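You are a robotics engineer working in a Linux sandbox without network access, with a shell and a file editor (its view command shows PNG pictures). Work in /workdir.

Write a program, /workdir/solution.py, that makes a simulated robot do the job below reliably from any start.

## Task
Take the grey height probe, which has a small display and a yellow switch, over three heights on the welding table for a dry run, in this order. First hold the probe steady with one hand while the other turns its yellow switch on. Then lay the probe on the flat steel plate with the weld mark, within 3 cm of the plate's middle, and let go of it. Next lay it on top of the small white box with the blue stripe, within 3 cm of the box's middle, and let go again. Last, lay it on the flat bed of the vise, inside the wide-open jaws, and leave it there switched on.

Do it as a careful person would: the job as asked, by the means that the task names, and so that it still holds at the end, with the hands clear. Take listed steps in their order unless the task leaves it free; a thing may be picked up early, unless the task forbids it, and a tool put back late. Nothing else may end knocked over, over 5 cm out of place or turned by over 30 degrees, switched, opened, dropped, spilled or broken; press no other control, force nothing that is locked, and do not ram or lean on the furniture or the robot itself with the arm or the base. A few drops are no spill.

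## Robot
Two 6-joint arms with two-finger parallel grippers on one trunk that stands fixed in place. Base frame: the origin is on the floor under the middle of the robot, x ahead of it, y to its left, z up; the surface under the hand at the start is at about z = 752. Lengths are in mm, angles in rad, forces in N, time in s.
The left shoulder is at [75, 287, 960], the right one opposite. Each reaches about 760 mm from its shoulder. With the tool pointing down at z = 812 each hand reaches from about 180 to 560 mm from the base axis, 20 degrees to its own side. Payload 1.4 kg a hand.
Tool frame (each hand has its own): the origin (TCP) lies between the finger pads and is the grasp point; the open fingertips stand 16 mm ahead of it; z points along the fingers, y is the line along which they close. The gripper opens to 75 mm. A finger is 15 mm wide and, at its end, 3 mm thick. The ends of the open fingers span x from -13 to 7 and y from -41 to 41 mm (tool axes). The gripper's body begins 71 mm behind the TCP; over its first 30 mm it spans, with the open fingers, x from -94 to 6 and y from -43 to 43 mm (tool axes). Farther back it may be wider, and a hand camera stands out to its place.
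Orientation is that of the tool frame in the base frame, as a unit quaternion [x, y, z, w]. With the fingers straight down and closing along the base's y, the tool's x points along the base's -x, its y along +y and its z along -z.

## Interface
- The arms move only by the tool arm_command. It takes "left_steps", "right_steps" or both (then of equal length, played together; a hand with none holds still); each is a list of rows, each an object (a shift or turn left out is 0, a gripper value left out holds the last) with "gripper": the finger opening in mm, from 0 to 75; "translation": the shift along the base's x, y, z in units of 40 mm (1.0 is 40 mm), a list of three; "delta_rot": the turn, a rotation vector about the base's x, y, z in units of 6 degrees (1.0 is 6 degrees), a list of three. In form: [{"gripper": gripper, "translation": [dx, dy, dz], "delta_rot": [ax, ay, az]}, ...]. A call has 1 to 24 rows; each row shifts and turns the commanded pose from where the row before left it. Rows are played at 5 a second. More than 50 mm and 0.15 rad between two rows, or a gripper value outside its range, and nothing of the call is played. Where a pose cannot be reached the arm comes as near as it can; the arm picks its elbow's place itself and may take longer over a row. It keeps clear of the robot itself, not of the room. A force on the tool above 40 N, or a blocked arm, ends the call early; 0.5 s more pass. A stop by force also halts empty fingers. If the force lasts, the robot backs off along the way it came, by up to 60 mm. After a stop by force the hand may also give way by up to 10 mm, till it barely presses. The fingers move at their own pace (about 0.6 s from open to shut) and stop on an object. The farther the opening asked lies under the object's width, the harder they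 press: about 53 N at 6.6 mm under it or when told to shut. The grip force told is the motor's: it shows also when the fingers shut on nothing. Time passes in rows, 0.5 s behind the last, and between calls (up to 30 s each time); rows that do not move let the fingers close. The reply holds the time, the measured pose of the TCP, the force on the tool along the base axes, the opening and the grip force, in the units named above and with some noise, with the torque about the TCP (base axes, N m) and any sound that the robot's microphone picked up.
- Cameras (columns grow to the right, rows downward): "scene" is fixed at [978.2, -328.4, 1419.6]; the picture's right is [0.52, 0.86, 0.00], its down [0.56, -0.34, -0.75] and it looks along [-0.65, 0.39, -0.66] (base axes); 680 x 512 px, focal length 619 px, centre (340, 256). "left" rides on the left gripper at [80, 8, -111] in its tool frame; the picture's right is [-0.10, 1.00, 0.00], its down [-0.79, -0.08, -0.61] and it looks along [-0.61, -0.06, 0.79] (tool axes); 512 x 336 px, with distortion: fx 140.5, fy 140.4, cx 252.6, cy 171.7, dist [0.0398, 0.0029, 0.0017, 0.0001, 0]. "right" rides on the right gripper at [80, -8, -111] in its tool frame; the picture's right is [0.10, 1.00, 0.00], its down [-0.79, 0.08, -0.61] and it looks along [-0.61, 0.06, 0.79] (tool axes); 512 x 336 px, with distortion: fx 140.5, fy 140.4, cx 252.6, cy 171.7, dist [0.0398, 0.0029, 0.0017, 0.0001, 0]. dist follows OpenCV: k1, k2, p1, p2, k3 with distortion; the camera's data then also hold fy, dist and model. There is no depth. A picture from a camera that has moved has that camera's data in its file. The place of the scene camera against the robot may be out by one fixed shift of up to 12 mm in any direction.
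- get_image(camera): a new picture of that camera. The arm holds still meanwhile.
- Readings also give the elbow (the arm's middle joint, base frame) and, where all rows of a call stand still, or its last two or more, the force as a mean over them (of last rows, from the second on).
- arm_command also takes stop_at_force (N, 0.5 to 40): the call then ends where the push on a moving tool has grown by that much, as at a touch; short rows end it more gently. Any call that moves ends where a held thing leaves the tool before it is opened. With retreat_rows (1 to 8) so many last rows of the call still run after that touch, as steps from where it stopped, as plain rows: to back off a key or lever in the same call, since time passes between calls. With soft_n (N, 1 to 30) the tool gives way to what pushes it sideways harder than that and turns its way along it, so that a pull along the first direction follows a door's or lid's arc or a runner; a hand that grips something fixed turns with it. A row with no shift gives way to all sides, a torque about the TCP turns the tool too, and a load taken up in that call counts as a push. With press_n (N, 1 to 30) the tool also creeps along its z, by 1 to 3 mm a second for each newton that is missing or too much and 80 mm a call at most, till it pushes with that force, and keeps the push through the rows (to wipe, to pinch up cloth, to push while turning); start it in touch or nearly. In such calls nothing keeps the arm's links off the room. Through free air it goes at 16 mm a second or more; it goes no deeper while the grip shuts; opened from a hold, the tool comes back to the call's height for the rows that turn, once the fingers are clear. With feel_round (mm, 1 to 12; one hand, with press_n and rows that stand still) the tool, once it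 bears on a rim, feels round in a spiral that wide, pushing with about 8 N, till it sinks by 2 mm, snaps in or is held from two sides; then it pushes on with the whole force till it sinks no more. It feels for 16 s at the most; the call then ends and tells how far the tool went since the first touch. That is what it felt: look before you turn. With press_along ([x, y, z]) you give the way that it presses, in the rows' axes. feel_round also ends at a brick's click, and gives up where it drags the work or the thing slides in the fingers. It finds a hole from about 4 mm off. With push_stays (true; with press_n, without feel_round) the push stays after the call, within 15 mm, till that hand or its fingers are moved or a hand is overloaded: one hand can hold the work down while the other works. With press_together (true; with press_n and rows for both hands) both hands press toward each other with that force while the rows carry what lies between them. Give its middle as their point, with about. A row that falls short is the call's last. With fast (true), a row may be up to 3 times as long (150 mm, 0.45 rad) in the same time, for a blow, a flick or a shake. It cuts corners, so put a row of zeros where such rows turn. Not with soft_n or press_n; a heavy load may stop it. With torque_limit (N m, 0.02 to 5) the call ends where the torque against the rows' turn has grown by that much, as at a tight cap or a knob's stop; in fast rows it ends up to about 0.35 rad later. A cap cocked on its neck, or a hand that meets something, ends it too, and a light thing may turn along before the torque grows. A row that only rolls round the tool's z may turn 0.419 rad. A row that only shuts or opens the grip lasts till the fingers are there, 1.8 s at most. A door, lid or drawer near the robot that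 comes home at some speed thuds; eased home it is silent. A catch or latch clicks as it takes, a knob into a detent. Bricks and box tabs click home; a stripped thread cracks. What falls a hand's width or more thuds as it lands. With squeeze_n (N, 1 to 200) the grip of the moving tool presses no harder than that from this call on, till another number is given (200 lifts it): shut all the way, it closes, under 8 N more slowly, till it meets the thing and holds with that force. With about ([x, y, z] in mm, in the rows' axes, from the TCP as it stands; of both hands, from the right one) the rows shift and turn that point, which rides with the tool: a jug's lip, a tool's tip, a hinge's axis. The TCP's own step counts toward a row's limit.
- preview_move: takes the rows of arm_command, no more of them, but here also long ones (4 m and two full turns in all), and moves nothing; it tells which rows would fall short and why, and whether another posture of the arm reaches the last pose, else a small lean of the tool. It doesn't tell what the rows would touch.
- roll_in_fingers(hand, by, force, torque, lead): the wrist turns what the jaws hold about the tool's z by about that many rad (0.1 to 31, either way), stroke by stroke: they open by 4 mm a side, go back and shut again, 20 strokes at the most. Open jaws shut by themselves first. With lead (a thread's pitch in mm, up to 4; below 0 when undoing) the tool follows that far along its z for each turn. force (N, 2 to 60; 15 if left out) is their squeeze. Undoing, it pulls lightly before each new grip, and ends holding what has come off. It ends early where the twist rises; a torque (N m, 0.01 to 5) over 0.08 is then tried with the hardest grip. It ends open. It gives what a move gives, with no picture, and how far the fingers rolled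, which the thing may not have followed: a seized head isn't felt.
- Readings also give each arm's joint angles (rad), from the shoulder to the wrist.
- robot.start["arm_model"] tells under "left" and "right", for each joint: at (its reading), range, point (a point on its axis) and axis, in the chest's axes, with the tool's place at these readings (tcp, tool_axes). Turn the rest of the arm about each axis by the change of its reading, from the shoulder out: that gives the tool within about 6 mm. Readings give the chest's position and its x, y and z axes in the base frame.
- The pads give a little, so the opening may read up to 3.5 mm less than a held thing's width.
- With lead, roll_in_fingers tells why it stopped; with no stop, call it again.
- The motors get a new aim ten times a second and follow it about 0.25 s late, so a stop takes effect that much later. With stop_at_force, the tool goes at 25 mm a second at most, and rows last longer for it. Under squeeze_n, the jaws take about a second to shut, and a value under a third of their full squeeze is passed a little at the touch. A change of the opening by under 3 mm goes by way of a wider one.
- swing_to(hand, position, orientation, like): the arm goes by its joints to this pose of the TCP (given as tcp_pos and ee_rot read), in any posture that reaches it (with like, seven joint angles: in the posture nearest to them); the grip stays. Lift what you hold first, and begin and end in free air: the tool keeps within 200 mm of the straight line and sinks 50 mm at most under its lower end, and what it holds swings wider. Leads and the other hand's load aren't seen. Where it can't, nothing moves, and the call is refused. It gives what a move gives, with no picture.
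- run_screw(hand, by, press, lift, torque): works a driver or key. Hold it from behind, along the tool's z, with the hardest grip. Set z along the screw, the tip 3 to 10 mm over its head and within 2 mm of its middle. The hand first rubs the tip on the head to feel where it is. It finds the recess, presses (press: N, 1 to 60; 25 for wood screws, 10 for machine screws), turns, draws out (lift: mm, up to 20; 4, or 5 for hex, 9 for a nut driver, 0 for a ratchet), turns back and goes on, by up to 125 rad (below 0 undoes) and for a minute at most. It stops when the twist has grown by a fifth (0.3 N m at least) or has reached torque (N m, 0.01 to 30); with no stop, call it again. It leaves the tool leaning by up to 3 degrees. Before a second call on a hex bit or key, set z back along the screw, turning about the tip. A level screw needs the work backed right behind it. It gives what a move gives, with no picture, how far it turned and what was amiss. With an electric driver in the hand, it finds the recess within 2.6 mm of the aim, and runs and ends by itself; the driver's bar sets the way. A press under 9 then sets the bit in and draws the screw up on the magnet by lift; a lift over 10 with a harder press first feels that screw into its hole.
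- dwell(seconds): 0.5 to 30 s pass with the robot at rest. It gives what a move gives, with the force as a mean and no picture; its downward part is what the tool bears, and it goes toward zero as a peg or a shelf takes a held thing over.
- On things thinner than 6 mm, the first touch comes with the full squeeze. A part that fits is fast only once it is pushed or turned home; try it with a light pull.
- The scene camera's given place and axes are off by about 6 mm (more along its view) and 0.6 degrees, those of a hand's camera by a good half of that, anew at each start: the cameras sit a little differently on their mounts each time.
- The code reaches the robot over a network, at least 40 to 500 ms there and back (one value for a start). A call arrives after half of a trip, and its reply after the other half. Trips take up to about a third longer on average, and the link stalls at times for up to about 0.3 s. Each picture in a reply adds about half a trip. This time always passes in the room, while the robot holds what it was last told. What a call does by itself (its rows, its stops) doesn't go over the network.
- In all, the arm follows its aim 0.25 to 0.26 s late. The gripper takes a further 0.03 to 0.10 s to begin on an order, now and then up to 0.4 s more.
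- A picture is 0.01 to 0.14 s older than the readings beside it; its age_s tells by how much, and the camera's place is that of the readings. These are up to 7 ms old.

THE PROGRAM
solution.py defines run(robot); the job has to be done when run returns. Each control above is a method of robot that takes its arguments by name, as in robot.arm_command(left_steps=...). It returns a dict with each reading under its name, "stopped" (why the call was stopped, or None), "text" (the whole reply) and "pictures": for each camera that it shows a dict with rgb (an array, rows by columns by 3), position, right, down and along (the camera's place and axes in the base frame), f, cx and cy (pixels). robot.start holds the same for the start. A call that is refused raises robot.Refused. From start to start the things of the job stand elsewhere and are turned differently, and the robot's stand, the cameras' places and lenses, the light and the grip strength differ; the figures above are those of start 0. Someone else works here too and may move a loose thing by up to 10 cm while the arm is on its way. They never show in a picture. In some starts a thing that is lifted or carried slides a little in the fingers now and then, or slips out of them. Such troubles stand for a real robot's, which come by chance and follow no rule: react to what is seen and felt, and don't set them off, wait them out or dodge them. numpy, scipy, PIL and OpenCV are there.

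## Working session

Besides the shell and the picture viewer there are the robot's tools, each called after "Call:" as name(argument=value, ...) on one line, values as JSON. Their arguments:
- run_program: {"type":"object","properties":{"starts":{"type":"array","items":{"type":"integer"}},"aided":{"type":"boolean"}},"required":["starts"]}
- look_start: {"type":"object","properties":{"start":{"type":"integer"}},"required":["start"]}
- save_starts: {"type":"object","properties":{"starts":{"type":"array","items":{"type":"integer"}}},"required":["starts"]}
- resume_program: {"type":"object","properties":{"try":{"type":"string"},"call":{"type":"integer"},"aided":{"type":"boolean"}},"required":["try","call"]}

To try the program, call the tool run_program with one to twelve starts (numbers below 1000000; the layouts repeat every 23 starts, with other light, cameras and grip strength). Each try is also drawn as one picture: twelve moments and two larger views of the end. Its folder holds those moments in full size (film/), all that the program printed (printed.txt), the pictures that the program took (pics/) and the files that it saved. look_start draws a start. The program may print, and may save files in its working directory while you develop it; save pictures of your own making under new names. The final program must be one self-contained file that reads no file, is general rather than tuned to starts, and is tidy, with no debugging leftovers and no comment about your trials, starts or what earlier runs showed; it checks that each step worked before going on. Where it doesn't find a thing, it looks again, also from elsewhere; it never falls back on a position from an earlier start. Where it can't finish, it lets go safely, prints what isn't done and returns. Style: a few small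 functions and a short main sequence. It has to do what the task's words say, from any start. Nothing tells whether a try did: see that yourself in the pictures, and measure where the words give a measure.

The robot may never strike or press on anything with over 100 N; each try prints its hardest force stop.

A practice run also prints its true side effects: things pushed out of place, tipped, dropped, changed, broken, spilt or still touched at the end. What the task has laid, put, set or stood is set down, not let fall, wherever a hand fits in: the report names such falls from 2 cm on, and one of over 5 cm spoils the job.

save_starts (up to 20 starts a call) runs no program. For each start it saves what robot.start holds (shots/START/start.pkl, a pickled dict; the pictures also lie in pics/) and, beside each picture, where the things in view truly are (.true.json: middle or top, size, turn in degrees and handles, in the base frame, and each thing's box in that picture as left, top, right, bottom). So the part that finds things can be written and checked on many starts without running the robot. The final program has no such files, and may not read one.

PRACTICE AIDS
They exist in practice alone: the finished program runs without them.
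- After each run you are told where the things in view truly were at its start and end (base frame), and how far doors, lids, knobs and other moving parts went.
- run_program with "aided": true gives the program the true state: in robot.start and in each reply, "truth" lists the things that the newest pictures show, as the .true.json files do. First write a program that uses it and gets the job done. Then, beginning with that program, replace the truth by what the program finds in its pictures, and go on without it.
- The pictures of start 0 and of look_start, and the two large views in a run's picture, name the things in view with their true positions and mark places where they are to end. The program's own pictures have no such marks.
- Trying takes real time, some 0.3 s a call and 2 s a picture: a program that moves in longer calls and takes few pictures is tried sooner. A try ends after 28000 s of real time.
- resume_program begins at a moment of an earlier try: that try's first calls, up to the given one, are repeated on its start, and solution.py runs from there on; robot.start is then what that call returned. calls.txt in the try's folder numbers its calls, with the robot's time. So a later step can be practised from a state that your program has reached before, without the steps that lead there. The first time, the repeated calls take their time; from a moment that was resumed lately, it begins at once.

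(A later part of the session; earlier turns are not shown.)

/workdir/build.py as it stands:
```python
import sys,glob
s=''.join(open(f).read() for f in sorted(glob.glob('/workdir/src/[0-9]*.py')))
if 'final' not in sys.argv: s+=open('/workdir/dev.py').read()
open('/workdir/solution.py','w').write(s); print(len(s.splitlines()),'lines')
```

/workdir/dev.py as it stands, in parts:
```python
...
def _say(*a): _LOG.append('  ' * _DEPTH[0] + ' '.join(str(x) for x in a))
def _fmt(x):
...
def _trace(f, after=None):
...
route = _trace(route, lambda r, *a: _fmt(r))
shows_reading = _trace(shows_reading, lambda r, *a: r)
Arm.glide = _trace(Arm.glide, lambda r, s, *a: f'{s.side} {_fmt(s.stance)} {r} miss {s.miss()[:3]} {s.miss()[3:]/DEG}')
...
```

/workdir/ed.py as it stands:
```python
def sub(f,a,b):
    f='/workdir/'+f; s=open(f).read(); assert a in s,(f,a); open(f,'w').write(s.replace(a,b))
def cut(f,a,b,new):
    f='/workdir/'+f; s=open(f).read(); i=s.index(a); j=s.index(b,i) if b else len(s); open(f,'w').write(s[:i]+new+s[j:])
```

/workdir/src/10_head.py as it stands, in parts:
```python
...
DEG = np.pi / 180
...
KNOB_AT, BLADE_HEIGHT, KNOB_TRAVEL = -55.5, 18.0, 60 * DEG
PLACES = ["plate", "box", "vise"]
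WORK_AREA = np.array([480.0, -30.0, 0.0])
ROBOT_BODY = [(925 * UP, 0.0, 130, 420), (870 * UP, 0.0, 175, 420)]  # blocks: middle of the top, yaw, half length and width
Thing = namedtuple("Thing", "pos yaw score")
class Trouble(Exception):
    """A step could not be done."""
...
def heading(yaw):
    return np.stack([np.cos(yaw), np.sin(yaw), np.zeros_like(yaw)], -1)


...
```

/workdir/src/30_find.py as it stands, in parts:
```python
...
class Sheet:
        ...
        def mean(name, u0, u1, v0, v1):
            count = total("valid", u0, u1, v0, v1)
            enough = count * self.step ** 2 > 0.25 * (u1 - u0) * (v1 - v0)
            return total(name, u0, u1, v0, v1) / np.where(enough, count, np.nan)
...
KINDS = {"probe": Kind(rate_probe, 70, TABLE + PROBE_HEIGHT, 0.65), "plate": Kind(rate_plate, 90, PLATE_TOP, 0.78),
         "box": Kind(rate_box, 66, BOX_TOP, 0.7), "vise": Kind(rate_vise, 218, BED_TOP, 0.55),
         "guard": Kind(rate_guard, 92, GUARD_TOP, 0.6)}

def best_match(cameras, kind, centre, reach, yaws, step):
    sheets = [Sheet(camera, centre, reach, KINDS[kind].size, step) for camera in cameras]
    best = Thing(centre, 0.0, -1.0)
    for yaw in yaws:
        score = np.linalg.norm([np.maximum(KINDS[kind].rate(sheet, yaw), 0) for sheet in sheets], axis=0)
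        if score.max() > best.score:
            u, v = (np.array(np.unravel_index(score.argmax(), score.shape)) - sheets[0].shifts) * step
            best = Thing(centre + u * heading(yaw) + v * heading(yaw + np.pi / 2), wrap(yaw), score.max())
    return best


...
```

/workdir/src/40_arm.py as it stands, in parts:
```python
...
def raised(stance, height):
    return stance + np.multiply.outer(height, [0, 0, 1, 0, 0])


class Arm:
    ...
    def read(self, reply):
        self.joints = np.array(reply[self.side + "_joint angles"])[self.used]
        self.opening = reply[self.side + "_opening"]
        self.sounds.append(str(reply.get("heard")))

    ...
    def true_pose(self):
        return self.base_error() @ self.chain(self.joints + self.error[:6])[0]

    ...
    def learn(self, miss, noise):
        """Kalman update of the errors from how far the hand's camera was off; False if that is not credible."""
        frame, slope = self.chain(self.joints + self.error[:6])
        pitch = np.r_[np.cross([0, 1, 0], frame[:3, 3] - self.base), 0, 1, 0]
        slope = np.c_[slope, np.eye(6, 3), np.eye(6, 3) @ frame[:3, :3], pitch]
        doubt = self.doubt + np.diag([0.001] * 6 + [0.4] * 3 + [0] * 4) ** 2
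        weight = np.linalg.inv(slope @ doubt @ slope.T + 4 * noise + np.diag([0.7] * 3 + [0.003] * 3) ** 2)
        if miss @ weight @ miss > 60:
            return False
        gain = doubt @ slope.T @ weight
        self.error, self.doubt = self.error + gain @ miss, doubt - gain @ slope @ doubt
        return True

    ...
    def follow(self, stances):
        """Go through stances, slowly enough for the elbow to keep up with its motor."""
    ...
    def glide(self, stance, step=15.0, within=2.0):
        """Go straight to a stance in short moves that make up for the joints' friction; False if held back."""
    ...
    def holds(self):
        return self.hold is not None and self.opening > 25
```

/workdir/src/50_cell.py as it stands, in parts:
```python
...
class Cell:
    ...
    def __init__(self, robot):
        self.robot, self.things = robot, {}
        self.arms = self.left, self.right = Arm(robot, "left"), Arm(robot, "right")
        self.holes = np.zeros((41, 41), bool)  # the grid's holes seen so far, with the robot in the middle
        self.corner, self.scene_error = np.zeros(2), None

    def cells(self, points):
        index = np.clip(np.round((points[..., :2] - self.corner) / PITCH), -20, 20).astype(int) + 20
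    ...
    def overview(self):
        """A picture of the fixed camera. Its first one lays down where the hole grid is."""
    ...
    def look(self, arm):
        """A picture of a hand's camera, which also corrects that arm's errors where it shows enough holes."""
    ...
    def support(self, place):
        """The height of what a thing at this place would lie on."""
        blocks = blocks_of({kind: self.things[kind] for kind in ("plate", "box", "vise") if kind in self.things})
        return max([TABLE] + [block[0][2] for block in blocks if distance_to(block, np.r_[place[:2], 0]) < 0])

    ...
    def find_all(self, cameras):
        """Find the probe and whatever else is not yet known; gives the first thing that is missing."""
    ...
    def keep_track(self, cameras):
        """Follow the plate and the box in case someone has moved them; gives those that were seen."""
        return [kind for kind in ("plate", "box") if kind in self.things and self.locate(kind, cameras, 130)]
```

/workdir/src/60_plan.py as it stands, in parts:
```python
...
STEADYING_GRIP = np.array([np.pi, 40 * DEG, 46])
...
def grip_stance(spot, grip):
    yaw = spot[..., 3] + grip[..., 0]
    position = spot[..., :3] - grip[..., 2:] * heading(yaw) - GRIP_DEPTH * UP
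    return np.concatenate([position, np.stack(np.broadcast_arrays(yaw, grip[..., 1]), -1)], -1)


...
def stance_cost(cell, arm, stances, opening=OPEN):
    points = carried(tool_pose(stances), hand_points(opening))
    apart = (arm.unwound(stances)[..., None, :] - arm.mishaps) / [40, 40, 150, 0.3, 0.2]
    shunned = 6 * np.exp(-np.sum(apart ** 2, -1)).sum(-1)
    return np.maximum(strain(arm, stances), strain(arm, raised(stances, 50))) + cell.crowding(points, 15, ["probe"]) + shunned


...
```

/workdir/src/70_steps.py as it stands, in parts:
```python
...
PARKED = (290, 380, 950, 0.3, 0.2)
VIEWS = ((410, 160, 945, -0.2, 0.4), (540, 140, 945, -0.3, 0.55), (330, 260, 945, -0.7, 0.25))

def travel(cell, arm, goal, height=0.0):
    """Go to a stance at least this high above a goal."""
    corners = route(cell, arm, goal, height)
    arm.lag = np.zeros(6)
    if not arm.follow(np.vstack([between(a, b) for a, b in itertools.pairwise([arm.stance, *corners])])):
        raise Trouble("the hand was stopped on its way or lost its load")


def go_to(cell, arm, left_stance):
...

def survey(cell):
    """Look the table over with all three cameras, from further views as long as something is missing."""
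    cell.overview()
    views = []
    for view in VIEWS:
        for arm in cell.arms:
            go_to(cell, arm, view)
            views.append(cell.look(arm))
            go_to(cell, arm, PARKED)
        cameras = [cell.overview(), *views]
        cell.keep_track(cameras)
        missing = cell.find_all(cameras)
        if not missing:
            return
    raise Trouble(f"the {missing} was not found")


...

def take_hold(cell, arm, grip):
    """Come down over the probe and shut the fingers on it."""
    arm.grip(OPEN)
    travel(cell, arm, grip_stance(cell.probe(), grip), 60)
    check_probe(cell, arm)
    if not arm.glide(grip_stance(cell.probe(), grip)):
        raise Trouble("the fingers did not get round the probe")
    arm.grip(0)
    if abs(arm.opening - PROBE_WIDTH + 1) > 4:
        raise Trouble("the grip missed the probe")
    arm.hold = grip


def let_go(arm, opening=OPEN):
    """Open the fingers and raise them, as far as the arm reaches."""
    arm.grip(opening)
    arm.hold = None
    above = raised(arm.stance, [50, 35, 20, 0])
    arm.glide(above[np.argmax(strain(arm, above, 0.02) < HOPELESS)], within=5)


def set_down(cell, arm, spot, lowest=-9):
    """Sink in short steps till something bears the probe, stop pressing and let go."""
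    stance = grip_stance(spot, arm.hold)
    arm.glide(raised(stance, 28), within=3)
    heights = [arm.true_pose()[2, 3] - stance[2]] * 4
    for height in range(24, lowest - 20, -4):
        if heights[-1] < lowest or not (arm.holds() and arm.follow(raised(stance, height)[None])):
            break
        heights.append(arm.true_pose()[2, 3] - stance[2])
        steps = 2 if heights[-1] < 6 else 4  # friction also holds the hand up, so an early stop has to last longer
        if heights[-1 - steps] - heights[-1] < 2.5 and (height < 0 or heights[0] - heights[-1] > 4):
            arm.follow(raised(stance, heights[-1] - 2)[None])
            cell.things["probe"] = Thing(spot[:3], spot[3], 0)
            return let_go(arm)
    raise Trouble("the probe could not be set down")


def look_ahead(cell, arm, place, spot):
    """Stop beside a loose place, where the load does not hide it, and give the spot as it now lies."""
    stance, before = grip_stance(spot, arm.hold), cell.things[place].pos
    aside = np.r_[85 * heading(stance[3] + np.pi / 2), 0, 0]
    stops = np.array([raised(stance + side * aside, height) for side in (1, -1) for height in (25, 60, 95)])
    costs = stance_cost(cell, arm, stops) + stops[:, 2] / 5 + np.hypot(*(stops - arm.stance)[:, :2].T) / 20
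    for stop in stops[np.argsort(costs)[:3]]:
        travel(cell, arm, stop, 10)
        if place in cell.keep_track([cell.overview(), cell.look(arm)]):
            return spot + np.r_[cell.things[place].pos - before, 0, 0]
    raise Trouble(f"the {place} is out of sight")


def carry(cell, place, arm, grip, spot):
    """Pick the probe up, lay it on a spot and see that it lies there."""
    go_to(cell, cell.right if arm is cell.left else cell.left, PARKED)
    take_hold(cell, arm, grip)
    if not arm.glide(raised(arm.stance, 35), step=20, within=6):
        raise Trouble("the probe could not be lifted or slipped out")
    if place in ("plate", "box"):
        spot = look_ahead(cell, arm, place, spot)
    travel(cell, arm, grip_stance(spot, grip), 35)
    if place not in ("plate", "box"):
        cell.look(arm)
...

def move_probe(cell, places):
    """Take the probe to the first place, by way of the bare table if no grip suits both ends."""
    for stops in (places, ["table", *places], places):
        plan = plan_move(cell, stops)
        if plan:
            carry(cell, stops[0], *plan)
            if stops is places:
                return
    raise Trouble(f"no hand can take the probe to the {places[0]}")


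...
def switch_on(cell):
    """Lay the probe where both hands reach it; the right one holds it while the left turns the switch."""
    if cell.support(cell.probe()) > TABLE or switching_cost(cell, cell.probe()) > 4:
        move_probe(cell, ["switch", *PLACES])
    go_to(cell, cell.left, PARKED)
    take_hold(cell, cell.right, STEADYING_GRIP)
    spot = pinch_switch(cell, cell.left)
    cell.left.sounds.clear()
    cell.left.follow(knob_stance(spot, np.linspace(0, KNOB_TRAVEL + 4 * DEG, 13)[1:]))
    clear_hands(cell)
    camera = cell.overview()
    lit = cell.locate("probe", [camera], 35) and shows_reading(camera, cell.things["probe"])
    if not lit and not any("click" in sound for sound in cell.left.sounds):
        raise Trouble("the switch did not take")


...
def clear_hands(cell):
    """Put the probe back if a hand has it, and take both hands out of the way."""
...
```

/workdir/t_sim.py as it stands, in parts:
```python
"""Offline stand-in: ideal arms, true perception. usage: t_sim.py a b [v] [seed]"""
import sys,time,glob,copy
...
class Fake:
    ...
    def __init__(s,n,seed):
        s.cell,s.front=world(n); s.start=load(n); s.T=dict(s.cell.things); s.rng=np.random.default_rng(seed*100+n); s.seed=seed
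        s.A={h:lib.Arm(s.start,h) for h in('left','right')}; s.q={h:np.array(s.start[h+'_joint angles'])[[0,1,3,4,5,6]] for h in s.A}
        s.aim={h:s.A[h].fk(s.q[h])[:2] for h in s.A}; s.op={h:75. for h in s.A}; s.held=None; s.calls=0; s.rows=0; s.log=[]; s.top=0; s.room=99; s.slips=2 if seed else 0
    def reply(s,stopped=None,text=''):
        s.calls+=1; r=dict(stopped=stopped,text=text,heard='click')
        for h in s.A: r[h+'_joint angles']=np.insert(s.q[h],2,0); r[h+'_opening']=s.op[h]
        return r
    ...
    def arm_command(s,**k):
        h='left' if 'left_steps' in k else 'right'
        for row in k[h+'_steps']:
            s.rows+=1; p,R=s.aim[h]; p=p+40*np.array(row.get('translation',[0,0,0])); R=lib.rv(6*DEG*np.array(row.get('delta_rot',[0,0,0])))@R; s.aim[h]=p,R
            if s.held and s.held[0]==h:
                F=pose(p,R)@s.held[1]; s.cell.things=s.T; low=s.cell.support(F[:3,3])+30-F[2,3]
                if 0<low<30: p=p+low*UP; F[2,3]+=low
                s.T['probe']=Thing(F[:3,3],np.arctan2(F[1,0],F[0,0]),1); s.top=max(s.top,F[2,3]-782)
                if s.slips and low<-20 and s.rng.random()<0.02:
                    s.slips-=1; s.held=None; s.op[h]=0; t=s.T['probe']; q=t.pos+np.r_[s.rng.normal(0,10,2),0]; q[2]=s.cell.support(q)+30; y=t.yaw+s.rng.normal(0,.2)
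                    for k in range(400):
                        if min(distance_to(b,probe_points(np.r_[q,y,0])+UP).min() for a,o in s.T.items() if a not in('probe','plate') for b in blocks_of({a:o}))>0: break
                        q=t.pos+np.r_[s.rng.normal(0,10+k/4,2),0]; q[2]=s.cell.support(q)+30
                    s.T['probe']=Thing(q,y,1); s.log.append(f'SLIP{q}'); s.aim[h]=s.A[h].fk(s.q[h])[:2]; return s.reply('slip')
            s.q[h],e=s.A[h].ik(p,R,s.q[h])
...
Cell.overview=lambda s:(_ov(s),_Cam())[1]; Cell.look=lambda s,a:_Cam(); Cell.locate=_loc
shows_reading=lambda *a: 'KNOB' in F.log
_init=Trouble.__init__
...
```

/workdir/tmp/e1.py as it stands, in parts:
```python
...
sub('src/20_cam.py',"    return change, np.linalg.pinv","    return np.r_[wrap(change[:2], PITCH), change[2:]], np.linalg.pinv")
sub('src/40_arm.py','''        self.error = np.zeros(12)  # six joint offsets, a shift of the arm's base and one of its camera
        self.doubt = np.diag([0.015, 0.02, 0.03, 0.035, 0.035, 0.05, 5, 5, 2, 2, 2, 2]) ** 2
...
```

```bash
cd /workdir && cp -r src tmp/src_before && python3 - <<'EOF'
from ed import *
sub('src/40_arm.py','+ 4 * noise +','+ 9 * noise +')
sub('src/40_arm.py','@ miss > 60','@ miss > 30')
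sub('src/40_arm.py','''        self.opening = reply[self.side + "_opening"]
''','''        self.opening, self.lift = reply[self.side + "_opening"], reply[self.side + "_force"][2]
''')
sub('src/30_find.py','''        score = np.linalg.norm([np.maximum(KINDS[kind].rate(sheet, yaw), 0) for sheet in sheets], axis=0)
''','''        scores = np.sort([np.maximum(KINDS[kind].rate(sheet, yaw), 0) for sheet in sheets], axis=0)
        score = np.linalg.norm(scores[-3:], axis=0)
''')
sub('src/30_find.py','''def best_match(cameras, kind, centre, reach, yaws, step):
''','''def best_match(cameras, kind, centre, reach, yaws, step):
    """The shift and yaw that the three most telling pictures rate highest."""
''')
sub('src/50_cell.py','''        self.corner, self.scene_error = np.zeros(2), None
''','''        self.corner, self.scene_error = np.zeros(2), None
        self.missed = np.zeros(3)  # where a close look last failed to show the probe
''')
cut('src/70_steps.py','VIEWS = ','\n\n\ndef travel','''VIEWS = ((410, 160, 945, -0.2, 0.4), (560, 120, 930, -0.3, 0.55), (420, 130, 930, -1.4, 0.7),
         (330, 200, 930, -1.2, -0.2), (420, 230, 930, 0.8, 0.1))''')
cut('src/70_steps.py','def survey','def take_hold','''def tour(cell, views):
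    """Pictures from these views of each hand, and one of the fixed camera when both hands are out of its way."""
    cameras = []
    for arm in cell.arms:
        for view in views:
            go_to(cell, arm, view)
            cameras.append(cell.look(arm))
        go_to(cell, arm, PARKED)
    return [cell.overview(), *cameras]


def survey(cell):
    """Look the table over: from all views the first time, later from one unless something is missing."""
    cell.overview()
    for views in (VIEWS[:1], VIEWS) if "probe" in cell.things else (VIEWS,):
        cameras = tour(cell, views)
        cell.keep_track(cameras)
        missing = cell.find_all(cameras)
        if not missing:
            return
    raise Trouble(f"the {missing} was not found")


def check_probe(cell, arm):
    """Insist that the probe shows where it was, unless a survey has already found this view to be misleading."""
    probe, cameras = cell.things["probe"], [cell.overview(), cell.look(arm)]
    glimpse = best_match(cameras, "probe", probe.pos, 5, probe.yaw + np.array([-3, 0, 3]) * DEG, 0.5)
    if glimpse.score < 0.33 and np.linalg.norm(probe.pos - cell.missed) > 6:
        cell.missed = probe.pos
        raise Trouble("the probe is not where it was")


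''')
cut('src/70_steps.py','def set_down','def move_probe','''def set_down(cell, arm, spot, lowest=-9):
    """Sink in short steps till something bears the probe, ease off and let go."""
    stance = grip_stance(spot, arm.hold)
    arm.glide(raised(stance, 28), within=3)
    heights, lifts = [np.inf, np.inf], [0.0]
    for aim in range(24, lowest - 40, -4):
        if heights[-1] < lowest or not (arm.holds() and arm.follow(raised(stance, aim)[None])):
            break
        heights.append(arm.true_pose()[2, 3] - stance[2])
        lifts.append(arm.lift)
        # The joints' friction also holds the hand up, so an early stop has to push back harder.
        if heights[-3] - heights[-1] < 3 and np.mean(lifts[-2:]) > (3 if heights[-1] < 8 else 6):
            arm.follow(raised(stance, aim + 6)[None])
            cell.things["probe"] = Thing(spot[:3], spot[3], 0)
            return let_go(arm)
    raise Trouble("the probe could not be set down")


def look_ahead(cell, arm, place, stance):
    """Stop beside a loose place, where the load does not hide it, and see where it lies now."""
    aside = np.r_[85 * heading(stance[3] + np.pi / 2), 0, 0]
    stops = np.array([raised(stance + side * aside, height) for side in (1, -1) for height in (25, 60, 95)])
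    costs = stance_cost(cell, arm, stops) + stops[:, 2] / 5 + np.hypot(*(stops - arm.stance)[:, :2].T) / 20
    for stop in stops[np.argsort(costs)[:3]]:
        travel(cell, arm, stop, 10)
        if place in cell.keep_track([cell.overview(), cell.look(arm)]):
            return
    raise Trouble(f"the {place} is out of sight")


def bring_over(cell, arm, place, spot):
    """Take the probe to above its spot, which goes along with a loose place that is moved; gives the spot."""
    if place not in LOOSE:
        travel(cell, arm, grip_stance(spot, arm.hold), 35)
        cell.look(arm)
        return spot
    look_ahead(cell, arm, place, grip_stance(spot, arm.hold))
    for _ in range(3):
        spot = np.r_[cell.things[place].pos[:2], spot[2:]]
        travel(cell, arm, grip_stance(spot, arm.hold), 35)
        cell.keep_track([cell.overview(), cell.look(arm)])
        if np.hypot(*(cell.things[place].pos[:2] - spot[:2])) < 10:
            return spot
    raise Trouble(f"the {place} does not stay in place")


def carry(cell, place, arm, grip, spot):
    """Pick the probe up, lay it on a spot and see where it lies."""
    take_hold(cell, arm, grip)
    if not arm.glide(raised(arm.stance, 35), step=20, within=6):
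        raise Trouble("the probe could not be lifted or slipped out")
    set_down(cell, arm, bring_over(cell, arm, place, spot))
    clear_hands(cell)
    survey(cell)


''')
sub('src/10_head.py','''PLACES = ["plate", "box", "vise"]
''','''PLACES, LOOSE = ["plate", "box", "vise"], ["plate", "box"]
''')
sub('src/50_cell.py','''for kind in ("plate", "box") if kind in self.things and self.locate''','''for kind in LOOSE if kind in self.things and self.locate''')
sub('src/50_cell.py','''for kind in ("plate", "box", "vise") if kind in self.things})''','''for kind in PLACES if kind in self.things})''')
sub('src/70_steps.py','''    go_to(cell, cell.left, PARKED)
    take_hold(cell, cell.right, STEADYING_GRIP)''','''    take_hold(cell, cell.right, STEADYING_GRIP)''')
# stand-in: forces and glimpse
sub('t_sim.py',"r[h+'_opening']=s.op[h]","r[h+'_opening']=s.op[h]; r[h+'_force']=[0,0,s.press if s.held and s.held[0]==h else 0]")
sub('t_sim.py',"s.room=99;","s.room=99; s.press=0;")
sub('t_sim.py',"                if 0<low<30: p=","                s.press=max(0,low)*.7\n                if 0<low<30: p=")
sub('t_sim.py',"shows_reading=lambda","best_match=lambda c,k,p,*a: Thing(p,0,1. if np.linalg.norm(F.T['probe'].pos-p)<7 else 0.)\nshows_reading=lambda")
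sub('dev.py',"shows_reading = _trace(","best_match = (lambda f: lambda c, k, p, reach, yaws, step: (lambda r: (_say(f'#{len(_CALLS)} glimpse', _fmt(r)) if len(yaws) == 3 and reach == 5 else 0, r)[1])(f(c, k, p, reach, yaws, step)))(best_match)\nshows_reading = _trace(")
EOF
bash sim.sh 'range(23)' '' 260
```

```text
0 L50/36 z35>[460 -160]-90 K R0/0 z47>[363 63]-31 | R0/0 z85>[341 -147]-84 | R50/24 z85>[645 -88]-180 | room4 197c 250s cpu13
2 L12/0 z35>[420 240]-105 K L0/0 z47>[262 10]47 | R0/0 z85>[261 -184]-64 | R24/0 z85>[492 -4]180 | room3 197c 243s cpu14
4 L50/0 z35>[380 180]-90 K L0/0 z47>[318 0]-93 | R1/0 z85>[377 -184]-153 | R24/12 z85>[550 -54]180 | room3 193c 230s cpu13
6 L12/0 z35>[420 180]-90 K L0/0 z47>[321 14]-53 | R0/0 z85>[355 -292]158 | R12/12 z85>[545 -171]-180 | room3 192c 231s cpu14
8 L44/0 z35>[320 80]-120 K R0/12 z82>[425 -12]146 | R0/0 z85>[347 -157]-84 | R50/24 z85>[592 46]-180 | room4 202c 252s cpu14
10 L50/0 z35>[320 40]-120 K R0/0 z47>[449 -43]-47 | R0/0 z85>[458 -248]177 | R50/24 z100>[650 -4]-180 | room4 201c 248s cpu15
12 L50/12 z35>[380 180]-90 K L0/0 z47>[336 -18]-6 | R0/0 z85>[311 -174]90 | R50/24 z85>[645 -13]-0 | room4 197c 247s cpu13
14 L12/0 z35>[480 60]-120 K L0/0 z47>[330 112]-24 | R0/0 z85>[321 -178]-117 | L50/24 z85>[595 -16]-0 | room4 196c 247s cpu13
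16 L0/0 z35>[460 180]-90 K L0/0 z47>[264 -59]-48 | R0/0 z85>[375 -214]-60 | R24/12 z100>[556 -55]-0 | room3 193c 227s cpu14
18 L24/0 z35>[420 40]-120 K L0/0 z47>[292 186]103 | R24/0 z85>[397 -232]89 | L50/24 z100>[617 45]180 | room3 198c 251s cpu13
20 L50/0 z35>[440 180]-90 K L0/0 z47>[431 -19]-146 | R0/12 z85>[460 -222]122 | R50/24 z100>[645 -53]180 | room4 198c 243s cpu15
22 L50/36 z35>[460 120]-90 K L0/0 z47>[356 -83]-145 | R1/0 z85>[397 -268]-127 | R50/24 z85>[645 -152]180 | room4 194c 235s cpu14
1 L50/0 z35>[400 180]-90 K L0/0 z47>[287 16]14 | R0/0 z85>[425 -220]-53 | R50/24 z85>[649 -55]-0 | room4 196c 244s cpu14
3 L0/0 z35>[420 -40]-135 K L0/0 z47>[380 114]-2 | R24/0 z85>[372 -217]-35 | L50/24 z85>[603 -4]0 | room3 201c 253s cpu14
5 L0/0 z35>[400 240]-105 K L0/0 z47>[268 82]41 | R0/0 z85>[242 -193]-79 | R24/12 z85>[518 -4]180 | room3 197c 247s cpu13
7 L0/0 z35>[440 60]-105 K L0/0 z47>[287 -52]33 | R0/0 z85>[396 -264]54 | R50/24 z85>[595 -44]-0 | room4 194c 230s cpu13
9 L0/12 z35>[380 240]-105 K L0/0 z47>[351 70]156 | R0/0 z85>[406 -104]179 | L50/24 z85>[595 40]-180 | room4 197c 241s cpu13
11 L50/0 z35>[400 0]-75 K R0/0 z80>[366 -223]-79 | R0/0 z85>[517 -226]-98 | R50/24 z85>[645 -156]-180 | room4 194c 231s cpu14
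13 L50/0 z35>[500 100]-105 K L0/0 z47>[312 37]70 | R0/0 z85>[397 -179]-32 | R50/24 z85>[652 -4]-0 | room4 196c 250s cpu13
15 L24/0 z35>[420 220]-90 K L0/0 z47>[380 40]14 | R12/12 z85>[533 -128]2 | R67/42 z85>[737 -4]-0 | room3 197c 253s cpu14
17 L50/0 z35>[400 0]-60 K R0/0 z47>[348 -195]146 | R0/0 z85>[436 -416]152 | R50/24 z100>[645 -195]-180 | room4 195c 236s cpu14
19 L44/12 z35>[360 -60]-120 K L0/0 z47>[370 122]-80 | R24/0 z85>[369 -248]158 | L50/24 z85>[645 30]-180 | room3 199c 249s cpu13
21 L24/0 z35>[380 0]-120 K R0/0 z47>[263 -260]-134 | R0/0 z85>[421 -354]114 | R24/0 z100>[595 -224]180 | room3 194c 230s cpu14
```

```bash
cd /workdir && python3 build.py
```

```text
1019 lines
```

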